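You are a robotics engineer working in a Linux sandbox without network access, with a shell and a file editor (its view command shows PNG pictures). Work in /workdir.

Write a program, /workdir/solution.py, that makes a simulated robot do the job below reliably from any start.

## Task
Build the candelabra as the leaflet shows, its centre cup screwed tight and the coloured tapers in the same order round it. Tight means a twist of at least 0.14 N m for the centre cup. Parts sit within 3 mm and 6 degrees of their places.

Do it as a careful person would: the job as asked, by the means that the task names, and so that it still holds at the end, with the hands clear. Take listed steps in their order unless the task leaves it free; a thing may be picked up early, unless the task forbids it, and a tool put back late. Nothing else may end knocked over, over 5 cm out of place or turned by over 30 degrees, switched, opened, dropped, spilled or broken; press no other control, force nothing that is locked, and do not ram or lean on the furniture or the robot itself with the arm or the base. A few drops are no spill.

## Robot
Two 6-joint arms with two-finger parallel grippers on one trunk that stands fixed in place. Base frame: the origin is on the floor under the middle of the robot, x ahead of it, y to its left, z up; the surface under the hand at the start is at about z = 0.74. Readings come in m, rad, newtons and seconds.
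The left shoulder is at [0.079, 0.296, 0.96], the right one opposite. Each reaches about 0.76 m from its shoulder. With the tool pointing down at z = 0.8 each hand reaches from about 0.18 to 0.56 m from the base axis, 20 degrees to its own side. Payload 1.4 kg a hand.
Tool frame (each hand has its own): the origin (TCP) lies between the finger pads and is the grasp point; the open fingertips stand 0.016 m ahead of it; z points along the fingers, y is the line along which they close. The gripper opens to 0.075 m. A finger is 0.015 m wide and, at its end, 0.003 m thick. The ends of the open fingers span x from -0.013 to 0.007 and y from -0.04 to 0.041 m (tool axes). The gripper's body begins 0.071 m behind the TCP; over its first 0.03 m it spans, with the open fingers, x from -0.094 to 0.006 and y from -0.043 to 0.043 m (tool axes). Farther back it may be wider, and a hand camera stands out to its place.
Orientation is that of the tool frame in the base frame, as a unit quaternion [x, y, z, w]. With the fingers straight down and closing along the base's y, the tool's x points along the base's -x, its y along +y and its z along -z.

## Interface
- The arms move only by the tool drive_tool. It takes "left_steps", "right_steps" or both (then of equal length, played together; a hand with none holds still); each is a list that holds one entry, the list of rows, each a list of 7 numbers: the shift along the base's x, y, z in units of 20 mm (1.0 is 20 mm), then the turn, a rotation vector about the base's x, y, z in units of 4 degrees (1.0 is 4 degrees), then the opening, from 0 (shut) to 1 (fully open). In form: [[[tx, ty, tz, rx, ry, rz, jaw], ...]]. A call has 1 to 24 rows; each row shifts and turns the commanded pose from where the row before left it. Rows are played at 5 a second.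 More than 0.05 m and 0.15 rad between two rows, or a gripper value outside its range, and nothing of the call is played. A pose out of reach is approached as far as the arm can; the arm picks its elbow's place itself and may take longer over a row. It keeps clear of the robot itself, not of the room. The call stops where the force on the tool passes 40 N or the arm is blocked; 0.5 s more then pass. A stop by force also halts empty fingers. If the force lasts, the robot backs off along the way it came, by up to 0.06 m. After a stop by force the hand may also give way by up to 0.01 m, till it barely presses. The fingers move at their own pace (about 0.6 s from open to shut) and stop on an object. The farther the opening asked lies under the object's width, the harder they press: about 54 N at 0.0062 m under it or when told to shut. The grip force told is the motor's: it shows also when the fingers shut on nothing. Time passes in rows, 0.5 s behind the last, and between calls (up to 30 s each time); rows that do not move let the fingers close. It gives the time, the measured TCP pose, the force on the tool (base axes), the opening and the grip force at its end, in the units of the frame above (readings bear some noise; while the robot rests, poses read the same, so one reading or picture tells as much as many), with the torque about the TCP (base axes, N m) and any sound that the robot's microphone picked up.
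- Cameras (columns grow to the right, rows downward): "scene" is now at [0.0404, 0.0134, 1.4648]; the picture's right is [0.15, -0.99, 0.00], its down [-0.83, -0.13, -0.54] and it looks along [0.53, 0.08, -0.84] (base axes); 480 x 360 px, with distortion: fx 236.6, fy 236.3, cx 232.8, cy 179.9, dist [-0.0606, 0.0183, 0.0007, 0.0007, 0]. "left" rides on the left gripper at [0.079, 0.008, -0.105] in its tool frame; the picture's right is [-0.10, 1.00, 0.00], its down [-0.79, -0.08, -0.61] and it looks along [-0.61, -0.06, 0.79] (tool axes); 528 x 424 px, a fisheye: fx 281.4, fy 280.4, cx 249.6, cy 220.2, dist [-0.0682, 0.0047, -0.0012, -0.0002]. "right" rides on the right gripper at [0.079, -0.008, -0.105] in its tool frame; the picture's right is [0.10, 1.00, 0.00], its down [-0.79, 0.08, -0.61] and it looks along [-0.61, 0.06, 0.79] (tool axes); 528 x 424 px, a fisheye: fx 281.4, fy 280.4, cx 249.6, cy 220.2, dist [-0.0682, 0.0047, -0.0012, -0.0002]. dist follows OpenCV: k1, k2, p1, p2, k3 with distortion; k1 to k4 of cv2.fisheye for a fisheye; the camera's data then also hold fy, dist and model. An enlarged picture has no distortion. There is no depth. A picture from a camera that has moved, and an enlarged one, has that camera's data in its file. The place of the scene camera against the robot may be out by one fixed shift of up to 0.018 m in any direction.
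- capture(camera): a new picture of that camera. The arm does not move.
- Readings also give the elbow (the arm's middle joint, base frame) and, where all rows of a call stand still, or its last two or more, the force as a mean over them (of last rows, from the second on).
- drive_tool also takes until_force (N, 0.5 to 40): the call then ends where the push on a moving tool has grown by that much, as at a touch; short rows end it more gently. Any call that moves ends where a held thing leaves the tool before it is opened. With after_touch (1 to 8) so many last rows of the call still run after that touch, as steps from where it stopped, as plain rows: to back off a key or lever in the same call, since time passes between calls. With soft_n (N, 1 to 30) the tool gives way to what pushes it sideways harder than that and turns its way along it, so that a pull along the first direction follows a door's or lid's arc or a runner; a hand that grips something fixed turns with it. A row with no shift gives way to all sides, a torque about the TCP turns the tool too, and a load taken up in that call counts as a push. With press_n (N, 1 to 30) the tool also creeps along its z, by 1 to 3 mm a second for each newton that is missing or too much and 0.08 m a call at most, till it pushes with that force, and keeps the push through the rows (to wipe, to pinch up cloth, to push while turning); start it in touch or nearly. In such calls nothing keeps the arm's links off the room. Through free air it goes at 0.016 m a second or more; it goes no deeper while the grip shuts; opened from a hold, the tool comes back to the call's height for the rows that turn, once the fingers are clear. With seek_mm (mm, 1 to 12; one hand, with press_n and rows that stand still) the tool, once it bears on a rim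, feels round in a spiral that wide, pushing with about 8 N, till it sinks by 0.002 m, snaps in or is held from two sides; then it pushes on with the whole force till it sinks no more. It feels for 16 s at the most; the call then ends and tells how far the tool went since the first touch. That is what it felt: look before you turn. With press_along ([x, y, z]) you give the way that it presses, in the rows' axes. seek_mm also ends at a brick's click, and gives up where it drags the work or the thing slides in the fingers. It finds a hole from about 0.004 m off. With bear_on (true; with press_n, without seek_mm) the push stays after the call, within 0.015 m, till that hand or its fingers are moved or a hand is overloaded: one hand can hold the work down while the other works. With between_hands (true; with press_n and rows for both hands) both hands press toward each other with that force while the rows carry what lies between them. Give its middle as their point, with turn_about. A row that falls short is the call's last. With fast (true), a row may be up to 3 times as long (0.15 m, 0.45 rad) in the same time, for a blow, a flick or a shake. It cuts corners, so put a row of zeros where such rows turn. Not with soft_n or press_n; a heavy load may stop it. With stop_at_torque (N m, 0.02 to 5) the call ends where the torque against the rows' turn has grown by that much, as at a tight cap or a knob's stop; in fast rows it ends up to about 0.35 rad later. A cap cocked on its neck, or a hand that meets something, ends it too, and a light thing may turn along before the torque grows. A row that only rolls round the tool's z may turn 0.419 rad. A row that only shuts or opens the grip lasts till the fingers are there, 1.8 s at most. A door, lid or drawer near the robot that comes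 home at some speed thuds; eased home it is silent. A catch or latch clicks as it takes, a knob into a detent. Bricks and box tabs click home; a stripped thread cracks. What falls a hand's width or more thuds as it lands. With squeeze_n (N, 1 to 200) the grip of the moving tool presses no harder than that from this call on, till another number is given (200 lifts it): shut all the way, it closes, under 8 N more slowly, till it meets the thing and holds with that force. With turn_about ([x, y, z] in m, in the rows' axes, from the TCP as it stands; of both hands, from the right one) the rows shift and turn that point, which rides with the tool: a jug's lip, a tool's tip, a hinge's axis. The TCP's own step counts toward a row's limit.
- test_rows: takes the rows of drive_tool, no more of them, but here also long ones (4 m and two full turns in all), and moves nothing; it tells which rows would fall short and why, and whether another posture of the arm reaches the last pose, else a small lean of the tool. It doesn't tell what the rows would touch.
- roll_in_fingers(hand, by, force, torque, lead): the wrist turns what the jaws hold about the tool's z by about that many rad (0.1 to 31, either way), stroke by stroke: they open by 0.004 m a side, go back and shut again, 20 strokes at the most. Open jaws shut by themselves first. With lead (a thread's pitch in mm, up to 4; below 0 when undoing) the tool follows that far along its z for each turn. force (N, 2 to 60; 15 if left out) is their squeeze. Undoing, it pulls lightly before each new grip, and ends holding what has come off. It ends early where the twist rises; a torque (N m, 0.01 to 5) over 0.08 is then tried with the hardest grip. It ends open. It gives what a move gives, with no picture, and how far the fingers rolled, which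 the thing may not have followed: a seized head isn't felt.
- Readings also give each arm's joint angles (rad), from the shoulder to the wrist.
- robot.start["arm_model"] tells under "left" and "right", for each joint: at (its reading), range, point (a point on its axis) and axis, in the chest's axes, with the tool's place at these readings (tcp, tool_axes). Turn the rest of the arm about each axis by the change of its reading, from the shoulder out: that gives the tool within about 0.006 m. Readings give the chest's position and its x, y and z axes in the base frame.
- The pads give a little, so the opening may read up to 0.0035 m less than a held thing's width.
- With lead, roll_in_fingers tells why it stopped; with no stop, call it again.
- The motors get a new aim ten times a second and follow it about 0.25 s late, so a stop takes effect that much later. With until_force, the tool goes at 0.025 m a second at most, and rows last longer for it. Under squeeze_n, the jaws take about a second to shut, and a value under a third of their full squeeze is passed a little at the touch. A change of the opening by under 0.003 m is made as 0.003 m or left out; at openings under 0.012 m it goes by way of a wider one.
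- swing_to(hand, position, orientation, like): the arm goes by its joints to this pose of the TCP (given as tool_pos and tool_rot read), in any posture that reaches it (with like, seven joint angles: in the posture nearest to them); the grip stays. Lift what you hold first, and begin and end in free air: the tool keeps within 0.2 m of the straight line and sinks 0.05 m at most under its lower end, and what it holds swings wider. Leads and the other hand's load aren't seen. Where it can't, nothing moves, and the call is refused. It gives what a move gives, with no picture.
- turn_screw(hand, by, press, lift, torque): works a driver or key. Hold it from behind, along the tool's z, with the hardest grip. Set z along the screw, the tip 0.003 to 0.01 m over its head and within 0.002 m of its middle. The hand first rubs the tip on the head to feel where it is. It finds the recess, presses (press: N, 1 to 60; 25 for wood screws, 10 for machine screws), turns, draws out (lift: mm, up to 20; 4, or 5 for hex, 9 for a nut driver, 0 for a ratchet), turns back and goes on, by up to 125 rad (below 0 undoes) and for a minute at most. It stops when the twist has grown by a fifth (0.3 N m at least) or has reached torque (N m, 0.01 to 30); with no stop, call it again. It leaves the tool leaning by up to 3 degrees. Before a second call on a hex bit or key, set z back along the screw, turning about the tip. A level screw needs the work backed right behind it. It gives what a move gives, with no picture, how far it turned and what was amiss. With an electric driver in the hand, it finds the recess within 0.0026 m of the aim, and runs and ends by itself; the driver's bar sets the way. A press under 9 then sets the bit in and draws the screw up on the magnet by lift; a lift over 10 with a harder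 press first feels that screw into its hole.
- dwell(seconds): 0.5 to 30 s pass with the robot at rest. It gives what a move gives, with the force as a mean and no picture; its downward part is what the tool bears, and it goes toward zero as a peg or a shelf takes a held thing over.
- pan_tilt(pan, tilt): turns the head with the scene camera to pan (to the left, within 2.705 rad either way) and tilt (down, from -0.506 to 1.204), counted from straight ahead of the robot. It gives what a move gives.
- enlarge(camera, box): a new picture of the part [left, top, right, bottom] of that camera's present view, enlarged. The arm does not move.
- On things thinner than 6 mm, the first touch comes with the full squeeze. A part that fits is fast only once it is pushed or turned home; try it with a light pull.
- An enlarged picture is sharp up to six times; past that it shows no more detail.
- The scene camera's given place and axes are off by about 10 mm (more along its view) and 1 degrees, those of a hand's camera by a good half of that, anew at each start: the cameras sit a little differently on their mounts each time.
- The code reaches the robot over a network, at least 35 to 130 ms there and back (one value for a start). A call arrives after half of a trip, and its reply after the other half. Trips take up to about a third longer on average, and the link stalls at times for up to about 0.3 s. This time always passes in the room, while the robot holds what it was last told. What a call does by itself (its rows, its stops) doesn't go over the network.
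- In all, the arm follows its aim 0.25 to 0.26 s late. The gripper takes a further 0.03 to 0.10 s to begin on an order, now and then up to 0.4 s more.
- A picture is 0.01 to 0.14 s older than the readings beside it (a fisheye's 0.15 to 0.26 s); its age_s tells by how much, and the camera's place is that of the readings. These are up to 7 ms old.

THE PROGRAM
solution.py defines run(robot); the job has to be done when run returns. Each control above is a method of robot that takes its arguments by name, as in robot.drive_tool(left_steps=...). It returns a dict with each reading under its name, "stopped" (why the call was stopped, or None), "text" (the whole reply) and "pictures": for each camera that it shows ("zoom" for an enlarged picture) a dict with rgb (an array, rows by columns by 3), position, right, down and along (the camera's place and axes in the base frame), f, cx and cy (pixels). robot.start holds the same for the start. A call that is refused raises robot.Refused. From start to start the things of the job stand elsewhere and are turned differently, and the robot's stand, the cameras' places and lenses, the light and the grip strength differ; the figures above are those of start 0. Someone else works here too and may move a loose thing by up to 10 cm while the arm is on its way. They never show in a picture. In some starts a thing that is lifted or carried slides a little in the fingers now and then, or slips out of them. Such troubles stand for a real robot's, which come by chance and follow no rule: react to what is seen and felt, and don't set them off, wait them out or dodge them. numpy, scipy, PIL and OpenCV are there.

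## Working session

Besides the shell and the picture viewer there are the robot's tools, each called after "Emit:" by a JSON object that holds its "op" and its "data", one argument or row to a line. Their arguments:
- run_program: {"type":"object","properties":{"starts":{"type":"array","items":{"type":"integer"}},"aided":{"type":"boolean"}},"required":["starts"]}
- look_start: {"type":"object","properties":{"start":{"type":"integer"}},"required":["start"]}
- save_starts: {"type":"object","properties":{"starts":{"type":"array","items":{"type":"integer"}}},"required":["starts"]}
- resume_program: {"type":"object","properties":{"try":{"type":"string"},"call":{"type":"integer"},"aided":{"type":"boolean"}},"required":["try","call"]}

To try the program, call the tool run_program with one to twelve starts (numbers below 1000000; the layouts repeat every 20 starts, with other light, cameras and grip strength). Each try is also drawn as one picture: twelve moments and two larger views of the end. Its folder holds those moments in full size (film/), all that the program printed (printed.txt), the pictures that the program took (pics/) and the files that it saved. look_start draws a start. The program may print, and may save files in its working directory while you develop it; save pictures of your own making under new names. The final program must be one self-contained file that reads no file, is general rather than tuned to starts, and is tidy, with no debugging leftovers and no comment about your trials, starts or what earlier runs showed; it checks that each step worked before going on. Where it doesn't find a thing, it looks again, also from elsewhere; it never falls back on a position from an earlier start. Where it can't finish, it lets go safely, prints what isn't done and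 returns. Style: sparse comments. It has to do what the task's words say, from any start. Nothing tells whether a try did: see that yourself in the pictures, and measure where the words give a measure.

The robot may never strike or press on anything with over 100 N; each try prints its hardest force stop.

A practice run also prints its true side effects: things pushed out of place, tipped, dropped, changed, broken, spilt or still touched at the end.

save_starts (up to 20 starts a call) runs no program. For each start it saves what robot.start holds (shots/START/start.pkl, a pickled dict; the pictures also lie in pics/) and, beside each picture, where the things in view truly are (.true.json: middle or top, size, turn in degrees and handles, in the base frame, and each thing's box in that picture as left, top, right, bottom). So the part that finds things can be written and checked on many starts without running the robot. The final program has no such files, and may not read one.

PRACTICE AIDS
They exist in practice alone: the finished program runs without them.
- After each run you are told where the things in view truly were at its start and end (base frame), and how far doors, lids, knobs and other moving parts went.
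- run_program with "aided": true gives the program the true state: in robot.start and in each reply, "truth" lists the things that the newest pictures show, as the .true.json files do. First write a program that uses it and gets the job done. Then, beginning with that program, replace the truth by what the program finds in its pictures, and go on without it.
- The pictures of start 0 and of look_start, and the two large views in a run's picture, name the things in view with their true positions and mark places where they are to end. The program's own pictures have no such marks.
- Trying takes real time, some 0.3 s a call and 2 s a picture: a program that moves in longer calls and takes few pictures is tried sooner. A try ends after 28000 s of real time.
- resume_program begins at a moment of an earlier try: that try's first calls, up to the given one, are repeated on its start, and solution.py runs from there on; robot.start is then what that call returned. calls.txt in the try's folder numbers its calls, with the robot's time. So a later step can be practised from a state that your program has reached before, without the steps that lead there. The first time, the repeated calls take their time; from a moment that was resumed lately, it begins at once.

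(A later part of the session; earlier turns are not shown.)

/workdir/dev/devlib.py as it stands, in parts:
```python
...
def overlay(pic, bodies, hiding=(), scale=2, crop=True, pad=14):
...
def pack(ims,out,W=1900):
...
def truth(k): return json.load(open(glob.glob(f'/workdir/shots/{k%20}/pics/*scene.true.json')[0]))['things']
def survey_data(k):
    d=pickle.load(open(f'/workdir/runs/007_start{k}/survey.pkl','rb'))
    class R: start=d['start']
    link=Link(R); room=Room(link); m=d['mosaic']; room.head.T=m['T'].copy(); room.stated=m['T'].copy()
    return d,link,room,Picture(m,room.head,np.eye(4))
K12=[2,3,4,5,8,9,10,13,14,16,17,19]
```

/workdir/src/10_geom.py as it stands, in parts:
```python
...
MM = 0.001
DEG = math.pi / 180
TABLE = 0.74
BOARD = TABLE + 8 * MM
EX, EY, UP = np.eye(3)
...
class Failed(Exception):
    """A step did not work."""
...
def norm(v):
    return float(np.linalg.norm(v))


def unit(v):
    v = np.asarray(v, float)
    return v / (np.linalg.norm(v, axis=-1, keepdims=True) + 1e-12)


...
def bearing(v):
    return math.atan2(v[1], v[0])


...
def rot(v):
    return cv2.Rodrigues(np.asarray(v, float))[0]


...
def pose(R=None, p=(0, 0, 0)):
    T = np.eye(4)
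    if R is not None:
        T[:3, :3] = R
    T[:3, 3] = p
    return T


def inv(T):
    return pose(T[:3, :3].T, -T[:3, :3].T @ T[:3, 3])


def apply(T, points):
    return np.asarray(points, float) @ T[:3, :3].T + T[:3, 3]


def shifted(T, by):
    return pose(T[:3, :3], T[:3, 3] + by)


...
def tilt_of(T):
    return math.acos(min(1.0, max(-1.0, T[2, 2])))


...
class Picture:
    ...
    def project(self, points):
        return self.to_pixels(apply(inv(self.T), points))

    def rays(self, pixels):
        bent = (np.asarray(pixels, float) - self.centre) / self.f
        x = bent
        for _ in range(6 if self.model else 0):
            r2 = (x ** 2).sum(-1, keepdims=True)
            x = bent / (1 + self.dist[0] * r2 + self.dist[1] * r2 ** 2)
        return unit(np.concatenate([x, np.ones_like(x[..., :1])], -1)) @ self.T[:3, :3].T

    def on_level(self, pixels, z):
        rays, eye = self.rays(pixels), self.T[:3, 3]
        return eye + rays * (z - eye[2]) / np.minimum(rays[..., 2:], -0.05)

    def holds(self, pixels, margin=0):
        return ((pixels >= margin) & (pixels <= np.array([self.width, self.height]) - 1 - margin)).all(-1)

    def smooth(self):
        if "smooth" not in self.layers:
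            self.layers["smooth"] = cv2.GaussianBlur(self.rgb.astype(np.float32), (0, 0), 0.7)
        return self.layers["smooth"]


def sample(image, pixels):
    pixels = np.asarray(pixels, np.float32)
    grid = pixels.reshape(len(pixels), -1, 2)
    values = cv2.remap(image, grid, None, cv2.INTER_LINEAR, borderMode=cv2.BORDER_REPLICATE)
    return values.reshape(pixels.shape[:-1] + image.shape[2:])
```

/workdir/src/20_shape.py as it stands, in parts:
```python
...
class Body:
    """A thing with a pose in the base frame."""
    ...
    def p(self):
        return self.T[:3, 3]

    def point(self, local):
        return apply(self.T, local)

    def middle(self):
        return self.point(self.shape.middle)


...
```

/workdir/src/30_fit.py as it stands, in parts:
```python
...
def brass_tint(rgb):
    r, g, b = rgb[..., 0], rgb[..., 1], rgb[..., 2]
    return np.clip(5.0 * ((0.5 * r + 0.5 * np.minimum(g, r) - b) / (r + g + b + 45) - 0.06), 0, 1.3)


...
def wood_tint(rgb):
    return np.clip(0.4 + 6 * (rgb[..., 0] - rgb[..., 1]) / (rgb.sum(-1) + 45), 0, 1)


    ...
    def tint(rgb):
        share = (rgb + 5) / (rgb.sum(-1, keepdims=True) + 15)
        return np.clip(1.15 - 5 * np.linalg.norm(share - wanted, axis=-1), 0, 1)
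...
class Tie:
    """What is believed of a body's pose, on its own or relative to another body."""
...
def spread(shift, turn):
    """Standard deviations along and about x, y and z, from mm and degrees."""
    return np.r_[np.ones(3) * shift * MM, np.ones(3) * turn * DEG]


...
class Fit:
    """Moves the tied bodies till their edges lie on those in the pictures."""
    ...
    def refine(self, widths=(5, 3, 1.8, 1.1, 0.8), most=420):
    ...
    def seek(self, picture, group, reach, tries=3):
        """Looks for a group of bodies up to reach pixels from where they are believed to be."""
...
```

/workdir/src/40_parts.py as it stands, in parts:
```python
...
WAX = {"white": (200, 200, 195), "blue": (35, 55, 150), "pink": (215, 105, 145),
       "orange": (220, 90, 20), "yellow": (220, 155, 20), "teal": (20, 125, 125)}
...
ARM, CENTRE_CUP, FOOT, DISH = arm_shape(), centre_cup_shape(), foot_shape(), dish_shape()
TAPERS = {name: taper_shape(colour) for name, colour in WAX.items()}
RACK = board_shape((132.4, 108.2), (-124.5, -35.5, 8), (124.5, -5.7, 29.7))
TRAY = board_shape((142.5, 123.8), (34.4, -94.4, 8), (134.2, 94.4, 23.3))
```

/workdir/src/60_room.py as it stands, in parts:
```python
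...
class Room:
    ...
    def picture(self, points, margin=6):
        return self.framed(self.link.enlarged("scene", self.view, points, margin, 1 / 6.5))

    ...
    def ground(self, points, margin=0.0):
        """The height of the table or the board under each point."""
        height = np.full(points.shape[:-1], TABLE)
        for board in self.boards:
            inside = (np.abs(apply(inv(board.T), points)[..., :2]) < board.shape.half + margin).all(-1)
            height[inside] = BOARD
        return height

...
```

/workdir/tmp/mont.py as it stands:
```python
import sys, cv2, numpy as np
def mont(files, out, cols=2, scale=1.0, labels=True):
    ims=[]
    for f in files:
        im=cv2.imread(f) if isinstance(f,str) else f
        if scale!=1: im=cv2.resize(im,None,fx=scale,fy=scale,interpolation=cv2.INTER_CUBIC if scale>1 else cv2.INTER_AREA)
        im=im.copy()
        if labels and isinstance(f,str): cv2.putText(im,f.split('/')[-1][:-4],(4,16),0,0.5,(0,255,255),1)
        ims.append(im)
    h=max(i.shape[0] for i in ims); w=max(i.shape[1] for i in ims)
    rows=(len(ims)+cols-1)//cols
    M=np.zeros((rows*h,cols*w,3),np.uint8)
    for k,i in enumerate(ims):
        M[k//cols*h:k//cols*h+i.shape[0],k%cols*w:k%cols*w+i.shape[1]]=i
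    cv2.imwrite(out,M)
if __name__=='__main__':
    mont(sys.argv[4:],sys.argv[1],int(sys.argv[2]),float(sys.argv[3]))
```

View /workdir/tmp/a.png

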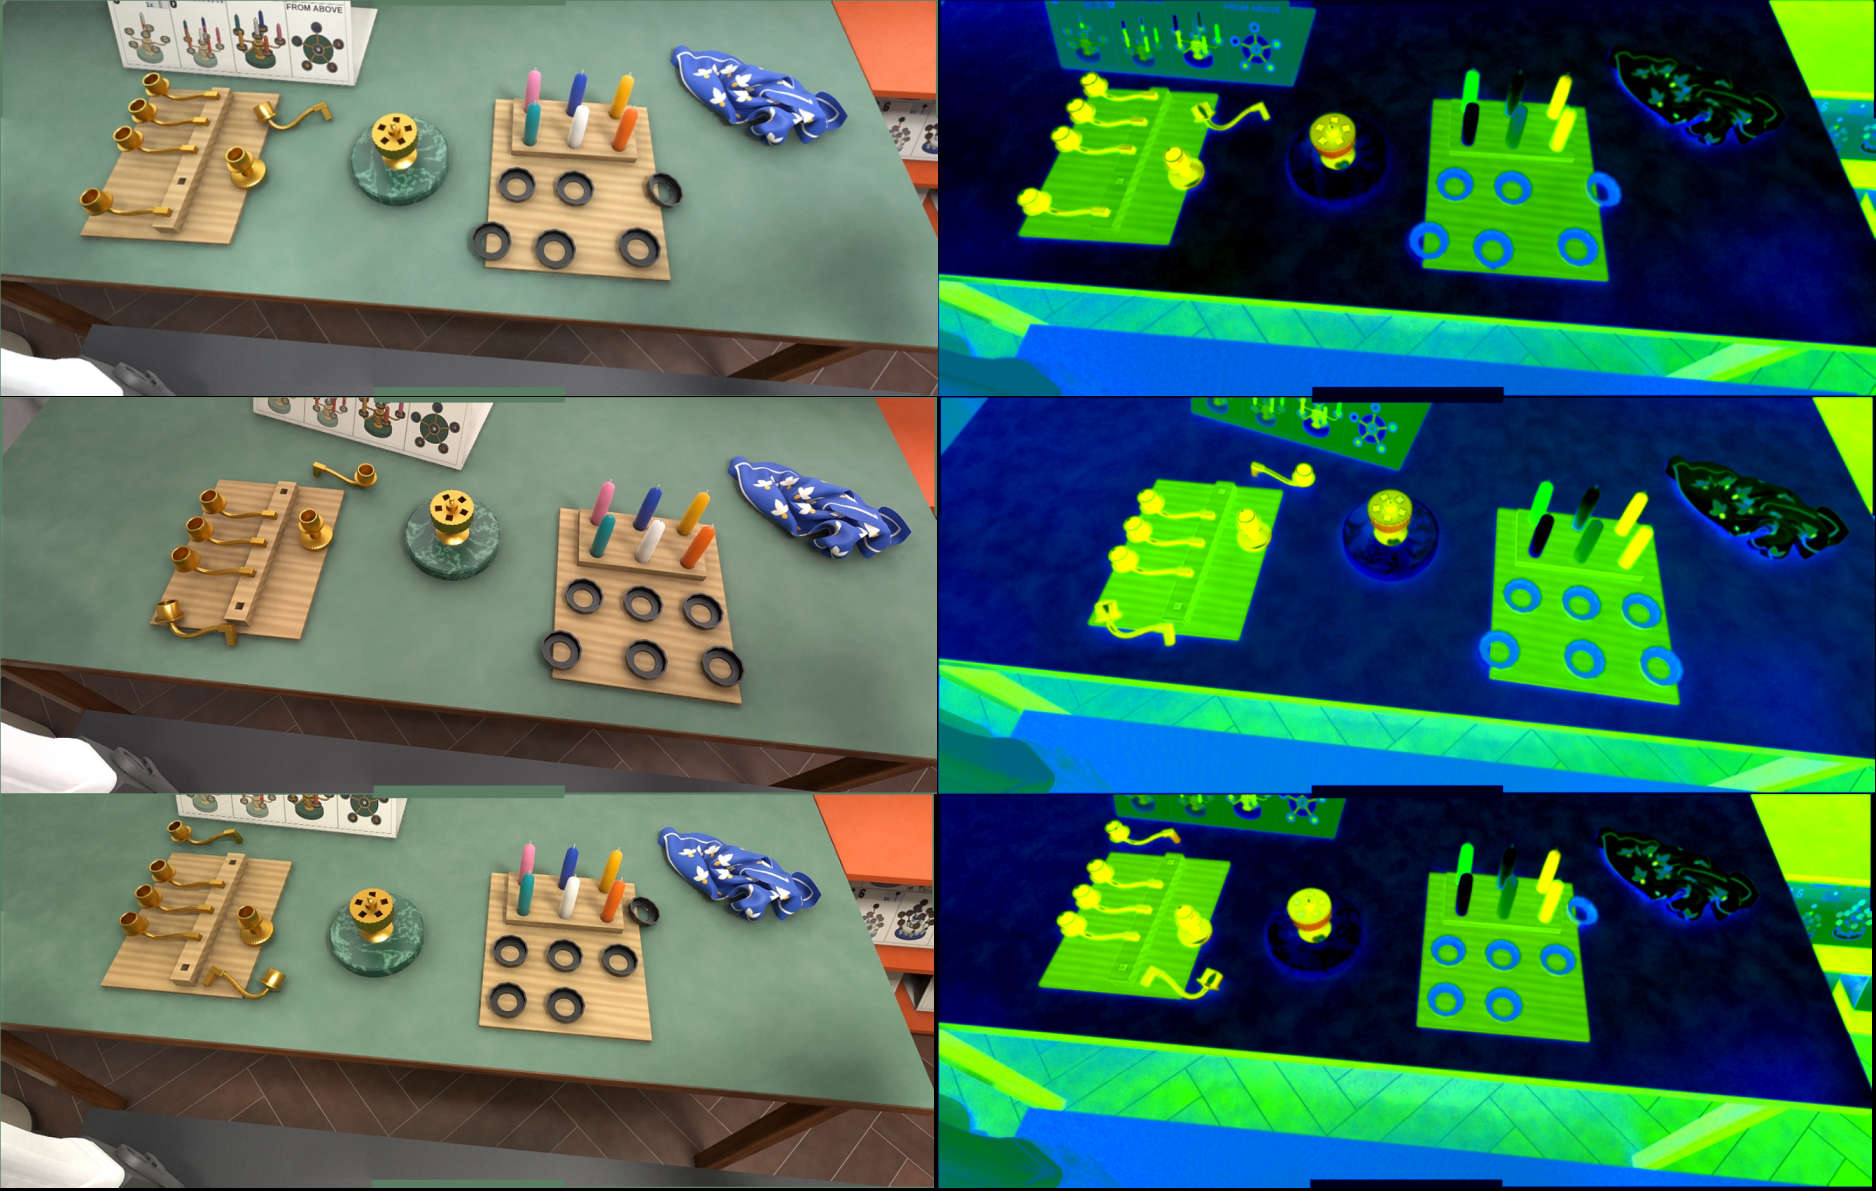

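```bash
cd /workdir && cat > src/70_survey.py <<'EOF'
# ---------------------------------------------------------------- finding things with the scene camera

FLAT = spread(np.array([2, 2, 0.3]), np.array([0.2, 0.2, 1.5]))
STANDING = spread(np.array([2, 2, 1]), np.array([1.5, 1.5, 2]))
LYING = spread(3, 5)


def blobs(mask, least):
    """The pixels of each patch of a mask, largest first."""
    count, labels, stats, _ = cv2.connectedComponentsWithStats(mask.astype(np.uint8))
    order = [i for i in 1 + np.argsort(-stats[1:, 4]) if stats[i, 4] >= least]
    return [np.argwhere(labels == i)[:, ::-1] for i in order]


def opened(mask, size):
    return cv2.morphologyEx(mask.astype(np.uint8), cv2.MORPH_OPEN, np.ones((size, size), np.uint8)) > 0


def closed(mask, size):
    return cv2.morphologyEx(mask.astype(np.uint8), cv2.MORPH_CLOSE, np.ones((size, size), np.uint8)) > 0


def greenish(rgb):
    return (rgb[..., 1] > 1.03 * rgb[..., 0]) & (rgb[..., 1] > 1.05 * rgb[..., 2])


def silhouette(picture, body, step=1):
    """The top left pixel of a box round a body, and where in the box the body shows."""
    corners = picture.project(body.point(body.shape.hull))
    low, high = np.floor(corners.min(0) / step).astype(int), np.ceil(corners.max(0) / step).astype(int)
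    grid = np.dstack(np.meshgrid(np.arange(low[0], high[0] + 1), np.arange(low[1], high[1] + 1))) * step
    depth = body.shape.depth(apply(inv(body.T), picture.T[:3, 3]), picture.rays(grid.reshape(-1, 2)) @ body.T[:3, :3])
    return low, np.isfinite(depth).reshape(grid.shape[:2])


def covered(picture, bodies):
    mask = np.zeros((picture.height, picture.width), bool)
    for body in bodies:
        low, shown = silhouette(picture, body)
        pixels = np.argwhere(shown)[:, ::-1] + low
        mask[tuple(pixels[picture.holds(pixels)].T[::-1])] = True
    return mask


def resting_turns(shape):
    """Ways in which a loose part may stand or lie."""
    yaws = [rot(a * DEG * UP) for a in range(0, 360, 15)]
    if shape is ARM:
        return [yaw @ rot(a * DEG * EX) @ rot(-9 * DEG * math.cos(a * DEG) * EY) for yaw in yaws for a in range(0, 360, 30)]
    if shape is DISH:
        return [np.eye(3)]
    return [np.eye(3)] + [yaw @ rot((98 if shape is CENTRE_CUP else 90) * DEG * EY) for yaw in yaws]


class Survey:
    """Finds things in one picture of the whole work place."""

    def __init__(self, room, picture):
        self.room, self.picture = room, picture
        rgb = picture.rgb.astype(np.float32)
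        cloth = blobs(opened(greenish(picture.smooth()), 5), 1)[0]
        gain = (112, 145, 119) / np.median(rgb[cloth[:, 1], cloth[:, 0]], axis=0)
        picture.rgb, picture.layers = np.clip(rgb * gain, 0, 255).astype(np.uint8), {}
        self.rgb = picture.smooth()
        self.outline = cv2.convexHull(blobs(opened(greenish(self.rgb), 15), 1)[0].astype(np.int32))[:, 0]
        self.table = cv2.fillConvexPoly(np.zeros(rgb.shape[:2], np.uint8), self.outline, 1) > 0
        self.found = []

    def mask(self, shape):
        """Where the picture has a shape's colour, and no thing that is already found."""
        mask = shape.tint(self.rgb) > (0.78 if shape.tint is brass_tint else 0.62)
        if shape is DISH:
            mask &= (self.rgb.sum(-1) < 290) & self.table
        if shape is TAPERS["white"]:
            mask &= (self.rgb.min(-1) > 130) & ~greenish(self.rgb)
        return mask & (cv2.dilate(self.table.astype(np.uint8), np.ones((41, 41), np.uint8)) > 0)

    def boards(self):
        """Finds both boards, and by them the height and lean of the camera."""
        brass = brass_tint(self.rgb)
        wood = closed((wood_tint(self.rgb) > 0.7) & (brass > 0.2) & (brass < 0.75) & self.table, 5)
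        tried = {RACK: [], TRAY: []}
        for patch in blobs(opened(closed(opened(wood, 5), 31), 31), 9000)[:2]:
            points = self.picture.on_level(patch[::7], BOARD)[:, :2]
            centre, _, angle = cv2.minAreaRect(points.astype(np.float32))
            for shape, quarter in itertools.product(tried, range(4)):
                board = Body("board", shape, pose(rot((angle + 90 * quarter) * DEG * UP), (*centre, TABLE)), FLAT)
                fit = Fit([self.picture], [board], [Tie(board, spread(np.array([15, 15, 15]), np.array([1, 1, 4])))])
                fit.seek(self.picture, [board], 24, 1).refine((3, 1.5), 200)
                tried[shape].append(board)
        if not tried[RACK]:
            raise Failed("the boards are not in sight")
        boards = [max(found, key=lambda b: b.match) for found in tried.values()]
        head, level = self.room.head, spread(np.array([30, 30, 0.1]), np.array([0.02, 0.02, 4]))
        ties = [Tie(b, level, T=pose(rot(bearing(b.T[:3, 0]) * UP), (*b.p[:2], TABLE))) for b in boards]
        Fit([self.picture], boards, ties + [Tie(head, spread(np.array([6, 6, 14]), 1))]).refine((3, 3, 2, 1.2, 1))
        if min(b.match for b in boards) < 0.35:
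            raise Failed("the boards are not in sight")
        self.room.boards = boards
        self.room.edge = self.picture.on_level(self.outline, TABLE)[:, :2].astype(np.float32)

    def share(self, body, mask):
        """How much of a body's free outline has its colour."""
        shown = covered(self.picture, [body]) & ~self.taken
        return (shown & mask).sum() / (shown.sum() + 30)

    @property
    def taken(self):
        if getattr(self, "counted", None) != len(self.found):
            self.counted, self.mask_taken = len(self.found), covered(self.picture, self.found)
        return self.mask_taken

    def fit(self, body, doubt):
        return Fit([self.picture], [body], [Tie(body, doubt)], self.found + self.room.boards)

    def racked_arms(self):
        rack, mask = self.room.boards[0], self.mask(ARM)
        for k in range(-2, 3):
            seat = pose(rot(90 * DEG * UP) @ rot(3 * DEG * EY), (52 * MM * k, -20.6 * MM, 29.9 * MM))
            arm = Body("arm", ARM, rack.T @ seat, spread(1, 1.5))
            self.fit(arm, spread(np.array([1, 1, 0.5]), 1.5)).refine((3, 2, 1))
            if arm.match > 0.45 and self.share(arm, mask) > 0.6:
                self.found.append(arm)

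    def stood_tapers(self, names):
        tray = self.room.boards[1]
        for x, y in itertools.product((54.3, 114.3), (-68, 0, 68)):
            T = tray.T @ pose(None, np.array([x, y, 9]) * MM)
            tapers = [Body(name, TAPERS[name], T.copy(), STANDING) for name in names if not self.named(name)]
            shares = [self.share(taper, self.mask(taper.shape)) for taper in tapers]
            if tapers and max(shares) > 0.45:
                taper = tapers[int(np.argmax(shares))]
                self.fit(taper, spread(np.array([0.7, 0.7, 0.3]), 1.5)).refine((3, 2, 1))
                if taper.match > 0.35:
                    self.found.append(taper)

    def named(self, name):
        return [body for body in self.found if body.name == name]

    def lay(self, body):
        """Slides a body along the line of sight till it rests on the ground."""
        ray = unit(body.middle() - self.picture.T[:3, 3])
        points = body.point(body.shape.hull)
        body.T = shifted(body.T, ray * (points[:, 2] - self.room.ground(points, -2 * MM)).min() / -ray[2])

    def guesses(self, name, shape, turns, patch, worth):
        """Bodies laid where their outlines cover most of the colour near a patch, best first."""
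        centre = self.picture.on_level(patch.mean(0), BOARD + 10 * MM)
        low, high = patch.min(0) // 2, patch.max(0) // 2
        guesses = []
        for R in turns:
            body = Body(name, shape, pose(R, centre - R @ shape.middle))
            self.lay(body)
            corner, shown = silhouette(self.picture, body, 2)
            size = np.array(shown.shape[::-1])
            start = low - size // 2
            end = high + size // 2 + 2
            window = worth[start[1] + 100:end[1] + 100, start[0] + 100:end[0] + 100]
            _, score, _, at = cv2.minMaxLoc(cv2.matchTemplate(window, shown.astype(np.float32), cv2.TM_CCORR))
            pixel = self.picture.project(body.middle()) + 2 * (start + at - corner)
            body.T = shifted(body.T, self.picture.on_level(pixel, body.middle()[2]) - body.middle())
            guesses.append((score, body))
        guesses.sort(key=lambda guess: -guess[0])
        return [body for score, body in guesses[:6] if score > 0.75 * guesses[0][0] and score > 40]

    def hunt(self, wanted):
        """Finds loose parts of one colour; wanted maps each name to its shape and number."""
        mask, passed = self.mask(next(iter(wanted.values()))[0]), np.zeros_like(self.table)
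        while True:
            missing = [(name, shape) for name, (shape, count) in wanted.items() if len(self.named(name)) < count]
            left = mask & ~(cv2.dilate(self.taken.astype(np.uint8), np.ones((5, 5), np.uint8)) > 0) & ~passed
            patches = blobs(closed(opened(left, 3), 7), 220)
            if not missing or not patches:
                return
            worth = np.pad(np.where(self.taken, 0, np.where(left, 1, -0.6))[::2, ::2].astype(np.float32), 100)
            results = [(0.0, None)]
            for name, shape in missing:
                for body in self.guesses(name, shape, resting_turns(shape), patches[0], worth):
                    self.lay(body)
                    for _ in range(2):
                        self.fit(body, spread(4, 12)).refine((4, 2.5, 1.5, 1), 220)
                        self.lay(body)
                    self.fit(body, spread(1.5, 4)).refine((1.5, 1), 220)
                    share = self.share(body, mask)
                    if body.match > 0.4 and share > 0.55:
                        results.append((body.match * share * (covered(self.picture, [body]) & left).sum() ** 0.5, body))
            body = max(results, key=lambda result: result[0])[1]
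            if body:
                body.doubt = LYING
                self.found.append(body)
            else:
                passed[tuple(patches[0].T[::-1])] = True

    def bare_foot(self):
        mask = closed(self.mask(FOOT) & ~self.taken, 7)
        feet = []
        for patch in blobs(opened(mask, 15), 1500)[:4]:
            for yaw in range(0, 72, 24):
                place = self.picture.on_level(patch.mean(0), TABLE + 0.07) - 0.07 * UP
                foot = Body("foot", FOOT, pose(rot(yaw * DEG * UP), place), FLAT)
                self.fit(foot, FLAT * (8, 8, 1, 1, 1, 8)).seek(self.picture, [foot], 20, 1).refine((3, 1.5, 1))
                feet.append(foot)
        if feet and max(foot.match for foot in feet) > 0.5:
            self.found.append(max(feet, key=lambda foot: foot.match))
EOF
cat > tmp/t.py <<'EOF'
exec(open('/workdir/dev/devlib.py').read())
ims=[]
for k in K12:
    d,link,room,pic=survey_data(k); t0=time.time(); T0=room.head.T.copy()
    s=Survey(room,pic); s.boards(); t1=time.time(); s.racked_arms(); s.stood_tapers(WAX); s.bare_foot(); t2=time.time()
    s.hunt({'arm':(ARM,5),'centre cup':(CENTRE_CUP,1)}); t3=time.time(); s.hunt({'dish':(DISH,6)}); t4=time.time()
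    print(k,'t %.1f %.1f %.1f %.1f'%(t1-t0,t2-t1,t3-t2,t4-t3),[round(b.match,2) for b in room.boards],len(s.found),' '.join('%s%.2f'%(b.name[:2],b.match) for b in s.found))
    tr=truth(k); E=[]
    for t in tr:
        c=np.array(t['centre']); cand=[b for b in s.found if b.name.split()[0] in t['name']]
        if not cand: continue
        loc={'arm':[.051,0,.013],'foot':[0,0,.054],'dish':[0,0,.0063]}
        ps=[b.point(loc.get(b.name,[0,0,.058])) for b in cand]; i=np.argmin([norm(p-c) for p in ps]); E.append(np.r_[ps[i]-c,tilt_of(cand[i].T)/DEG-t['tilt']])
    E=np.array(E)*[1e3,1e3,1e3,1]; print('   mean',E.mean(0).round(1),'maxdev',np.abs(E-E.mean(0)).max(0).round(1))
    ims.append(overlay(pic,s.found+room.boards,(),1))
pack(ims[:6],'tmp/a.png'); pack(ims[6:],'tmp/b.png')
EOF
python3 tmp/t.py
```

```text
Traceback (most recent call last):
  File "/workdir/tmp/t.py", line 5, in <module>
    s=Survey(room,pic); s.boards(); t1=time.time(); s.racked_arms(); s.stood_tapers(WAX); s.bare_foot(); t2=time.time()
                        ~~~~~~~~^^
  File "/workdir/src/70_survey.py", line 98, in boards
    raise Failed("the boards are not in sight")
Failed: the boards are not in sight
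```

```bash
cd /workdir && cat > tmp/t2.py <<'EOF'
exec(open('/workdir/dev/devlib.py').read())
ims=[]
for k in (2,10,16):
    d,link,room,pic=survey_data(k); s=Survey(room,pic)
    brass=brass_tint(s.rgb); wood=closed((wood_tint(s.rgb)>0.7)&(brass>0.2)&(brass<0.75)&s.table,5)
    m=opened(closed(opened(wood,5),31),31)
    print(np.percentile(brass[m],[5,50,95]),np.percentile(wood_tint(s.rgb)[m],[5,50,95]))
    ims+=[pic.rgb[...,::-1],np.dstack([s.table*60+s.mask(DISH)*190,m*100+wood*100,s.mask(ARM)*255]).astype(np.uint8)]
mont(ims,'tmp/a.png',2,0.55)
EOF
python3 tmp/t2.py
```

```text
[0.3193 0.3878 1.1788] [0.6514 0.7113 1.    ]
[0.3042 0.3748 1.1213] [0.6544 0.7162 1.    ]
[0.     0.37   0.8666] [0.4134 0.7279 0.9843]
```

View /workdir/tmp/a.png

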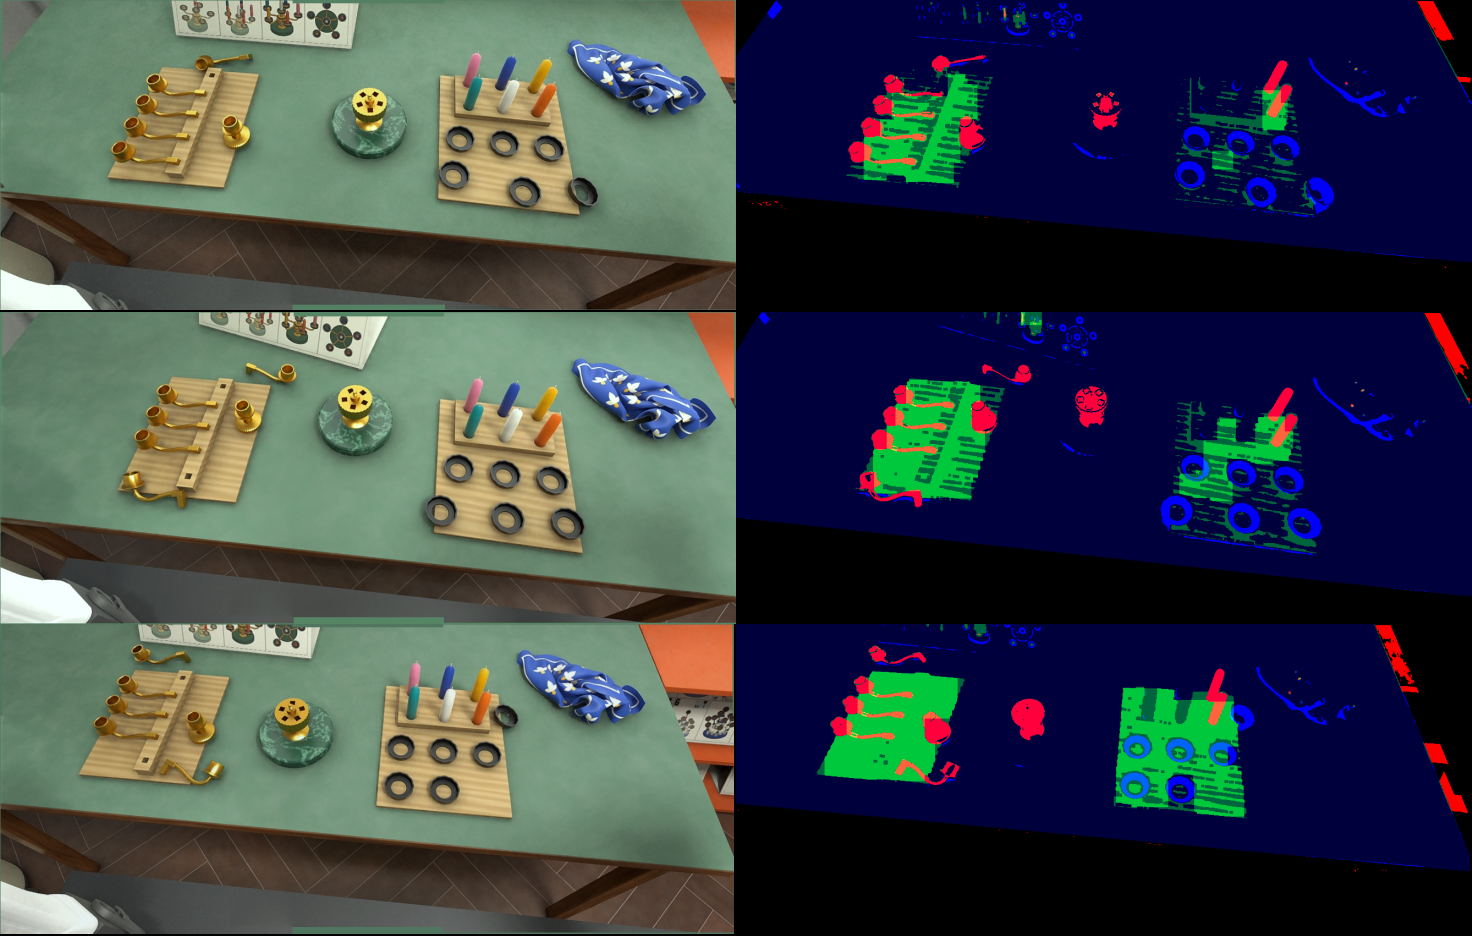

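```bash
cd /workdir && python3 - <<'EOF'
s=open('src/70_survey.py').read()
s=s.replace("(wood_tint(self.rgb) > 0.7) & (brass > 0.2) & (brass < 0.75)","(wood_tint(self.rgb) > 0.53) & (brass > 0.2) & (brass < 0.62)")
s=s.replace("mask = shape.tint(self.rgb) > (0.78 if shape.tint is brass_tint else 0.62)","mask = shape.tint(self.rgb) > 0.62")
s=s.replace("mask = closed(self.mask(FOOT) & ~self.taken, 7)","mask = closed((brass_tint(self.rgb) > 0.3) & self.table & ~covered(self.picture, self.found + self.room.boards), 11)")
open('src/70_survey.py','w').write(s)
EOF
python3 tmp/t.py
```

```text
2 t 0.4 1.1 1.9 0.5 [np.float64(0.67), np.float64(0.74)] 16 ar0.85 ar0.85 ar0.86 ar0.86 or0.86 wh0.76 ye0.86 pi0.78 fo0.79 ce0.41 ar0.54 di0.59 di0.79 di0.82 di0.73 di0.75
   mean [-5.6  3.3  3.8  2.9] maxdev [97.8 53.1 18.8 45.2]
3 t 0.4 1.2 2.7 0.5 [np.float64(0.71), np.float64(0.74)] 17 ar0.83 ar0.84 ar0.84 ar0.84 or0.85 wh0.82 ye0.87 pi0.85 fo0.76 ce0.79 ar0.66 di0.66 di0.70 di0.76 di0.56 di0.70 di0.76
   mean [14.6  1.3  2.9  5.3] maxdev [19.6 28.5  6.9 12.4]
4 t 0.4 1.2 2.8 0.5 [np.float64(0.69), np.float64(0.72)] 16 ar0.85 ar0.83 ar0.81 ar0.81 or0.83 wh0.75 ye0.86 pi0.79 fo0.78 ce0.77 ar0.67 di0.69 di0.81 di0.59 di0.72 di0.71
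   mean [ -1.6 -13.8   1.6  13.3] maxdev [ 25.1  70.8   7.  108.7]
5 t 0.4 1.1 2.3 0.5 [np.float64(0.67), np.float64(0.77)] 17 ar0.84 ar0.84 ar0.84 ar0.85 or0.82 wh0.82 ye0.85 pi0.78 fo0.75 ce0.77 ar0.43 di0.73 di0.77 di0.82 di0.59 di0.79 di0.78
   mean [ 4.4 27.3  3.2  3.1] maxdev [  9.2 165.7  19.9  46. ]
8 t 0.4 1.1 2.8 0.5 [np.float64(0.7), np.float64(0.74)] 17 ar0.85 ar0.84 ar0.84 ar0.86 or0.80 wh0.83 ye0.84 pi0.82 fo0.76 ce0.78 ar0.77 di0.69 di0.80 di0.80 di0.58 di0.80 di0.74
   mean [-5.6 -7.2  2.3  7.6] maxdev [ 6.2  5.7  3.8 18.2]
9 t 0.3 1.0 1.9 0.5 [np.float64(0.69), np.float64(0.74)] 17 ar0.84 ar0.83 ar0.84 ar0.86 or0.85 wh0.82 ye0.87 pi0.80 fo0.76 ce0.80 ar0.77 di0.76 di0.80 di0.82 di0.78 di0.69 di0.71
   mean [-1.4  6.4  1.9  7.5] maxdev [ 4.4  3.6  2.7 17.2]
10 t 0.4 1.0 2.8 0.5 [np.float64(0.7), np.float64(0.75)] 17 ar0.84 ar0.85 ar0.85 or0.85 wh0.83 ye0.87 pi0.83 fo0.77 ce0.80 ar0.80 ar0.42 di0.71 di0.68 di0.83 di0.78 di0.80 di0.73
   mean [ 4.  13.   3.1  7.1] maxdev [ 95.6 128.5  13.1  21.7]
13 t 0.4 1.0 2.5 0.5 [np.float64(0.71), np.float64(0.76)] 17 ar0.83 ar0.84 ar0.84 or0.86 wh0.84 ye0.87 pi0.81 fo0.77 ce0.81 ar0.79 ar0.81 di0.77 di0.78 di0.81 di0.82 di0.75 di0.62
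   mean [-11.4   3.2   1.5   7.7] maxdev [ 4.   3.3  2.8 18.7]
14 t 0.4 1.2 2.8 0.4 [np.float64(0.69), np.float64(0.69)] 14 ar0.81 ar0.81 ar0.81 or0.81 ye0.83 pi0.84 fo0.73 ce0.77 di0.68 di0.64 di0.71 di0.79 di0.70 di0.68
   mean [-18.8  -7.5   6.5  -3.3] maxdev [124.9  21.8  21.5  84.3]
16 t 0.3 1.0 2.7 0.4 [np.float64(0.7), np.float64(0.8)] 17 ar0.81 ar0.81 ar0.83 or0.85 wh0.83 ye0.86 pi0.77 fo0.72 ce0.76 ar0.74 ar0.45 di0.80 di0.82 di0.62 di0.73 di0.76 di0.79
   mean [-0.2  7.6  2.2  3.7] maxdev [107.9  22.   14.4  13.1]
17 t 0.3 1.0 2.4 0.4 [np.float64(0.72), np.float64(0.74)] 14 ar0.85 ar0.84 ar0.85 or0.85 wh0.84 ye0.87 pi0.85 fo0.77 ce0.75 ar0.71 ar0.85 di0.55 di0.77 di0.82
   mean [-13.9  -7.7   1.7   7.5] maxdev [76.4 27.3  3.9 21.5]
19 t 0.3 1.1 2.1 0.5 [np.float64(0.69), np.float64(0.77)] 17 ar0.85 ar0.85 ar0.86 ar0.86 or0.85 wh0.82 ye0.86 pi0.77 fo0.78 ce0.80 ar0.81 di0.83 di0.70 di0.72 di0.78 di0.73 di0.80
   mean [8.2 4.6 2.9 8.3] maxdev [ 9.7  6.7  8.8 29.4]
```

View /workdir/tmp/b.png

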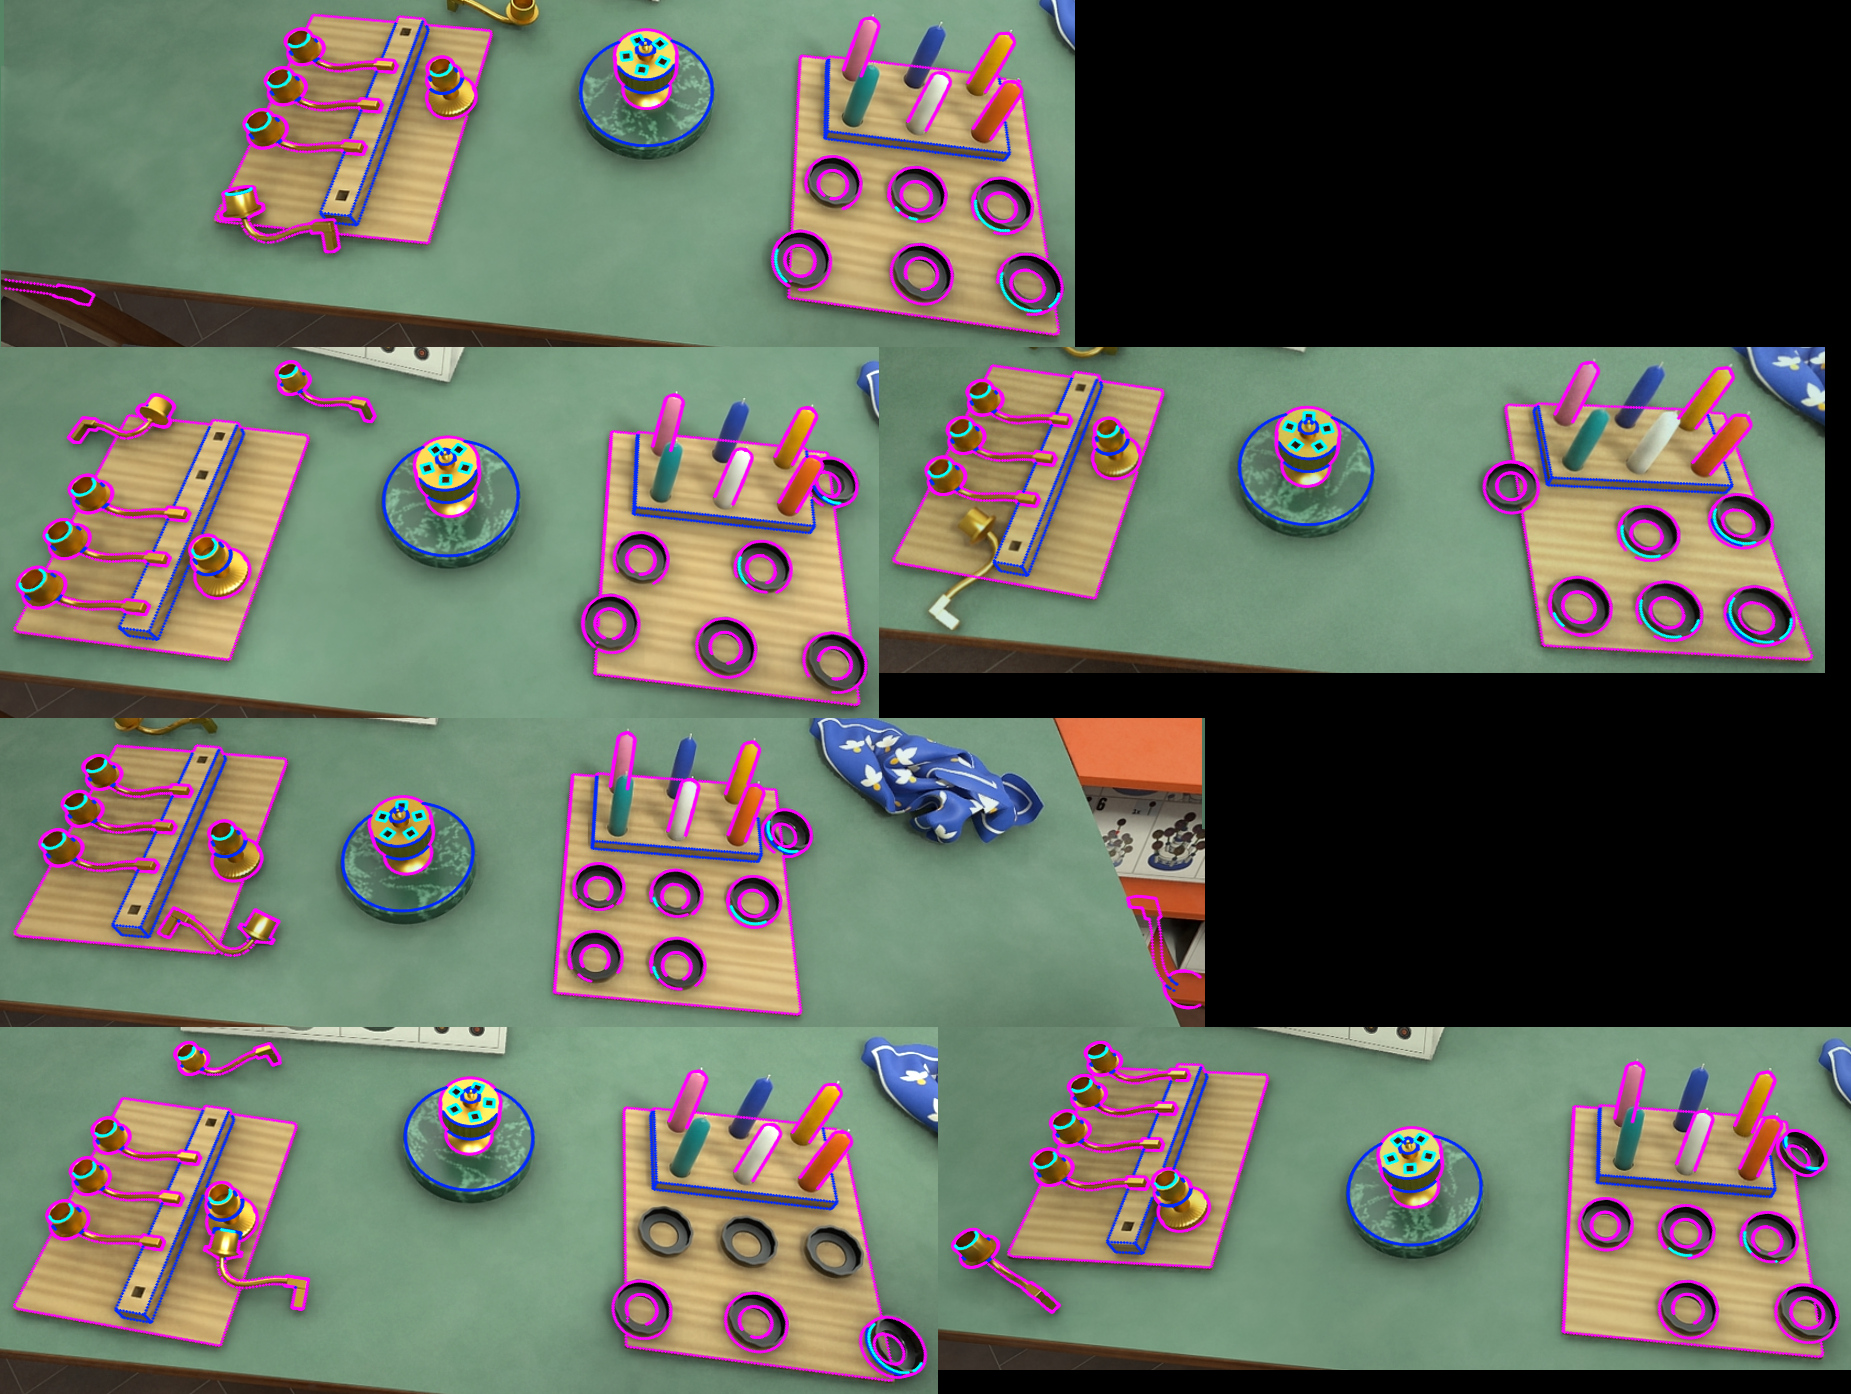

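```bash
cd /workdir && cat > tmp/t2.py <<'EOF'
exec(open('/workdir/dev/devlib.py').read())
names=['orange','white','teal','yellow','blue','pink']; C={n:[] for n in names}; ims=[]
for k in K12:
    d,link,room,pic=survey_data(k); s=Survey(room,pic); s.boards(); tray=room.boards[1]
    for n,(x,y) in zip(names,itertools.product((54.3,114.3),(-68,0,68))):
        px=pic.project(tray.point(np.array([[x,y,z] for z in range(60,95,3)])*MM)); C[n].append(np.median(sample(s.rgb,px),0))
    ims.append(pic.rgb[:150,150:750,::-1])
for n in names:
    c=np.array(C[n]); sh=(c+5)/(c.sum(1,keepdims=True)+15); print(n,c.mean(0).round(),c.std(0).round(),sh.mean(0),sh.std(0))
mont(ims,'tmp/a.png',3)
EOF
python3 tmp/t2.py
```

```text
orange [189.  85.  17.] [8. 4. 2.] [0.634  0.2949 0.0711] [0.0065 0.0023 0.0051]
white [195. 198. 178.] [10. 10. 11.] [0.3409 0.3468 0.3123] [0.0026 0.0017 0.0028]
teal [ 28. 111. 106.] [2. 7. 7.] [0.127  0.4448 0.4282] [0.0055 0.0027 0.0044]
yellow [196. 139.   6.] [10.  8.  2.] [0.5637 0.404  0.0323] [0.0049 0.0048 0.0045]
blue [ 42.  62. 131.] [2. 4. 8.] [0.1894 0.2684 0.5423] [0.0034 0.0025 0.0047]
pink [185. 108. 128.] [10.  7.  9.] [0.4363 0.2592 0.3045] [0.0073 0.0035 0.0045]
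```

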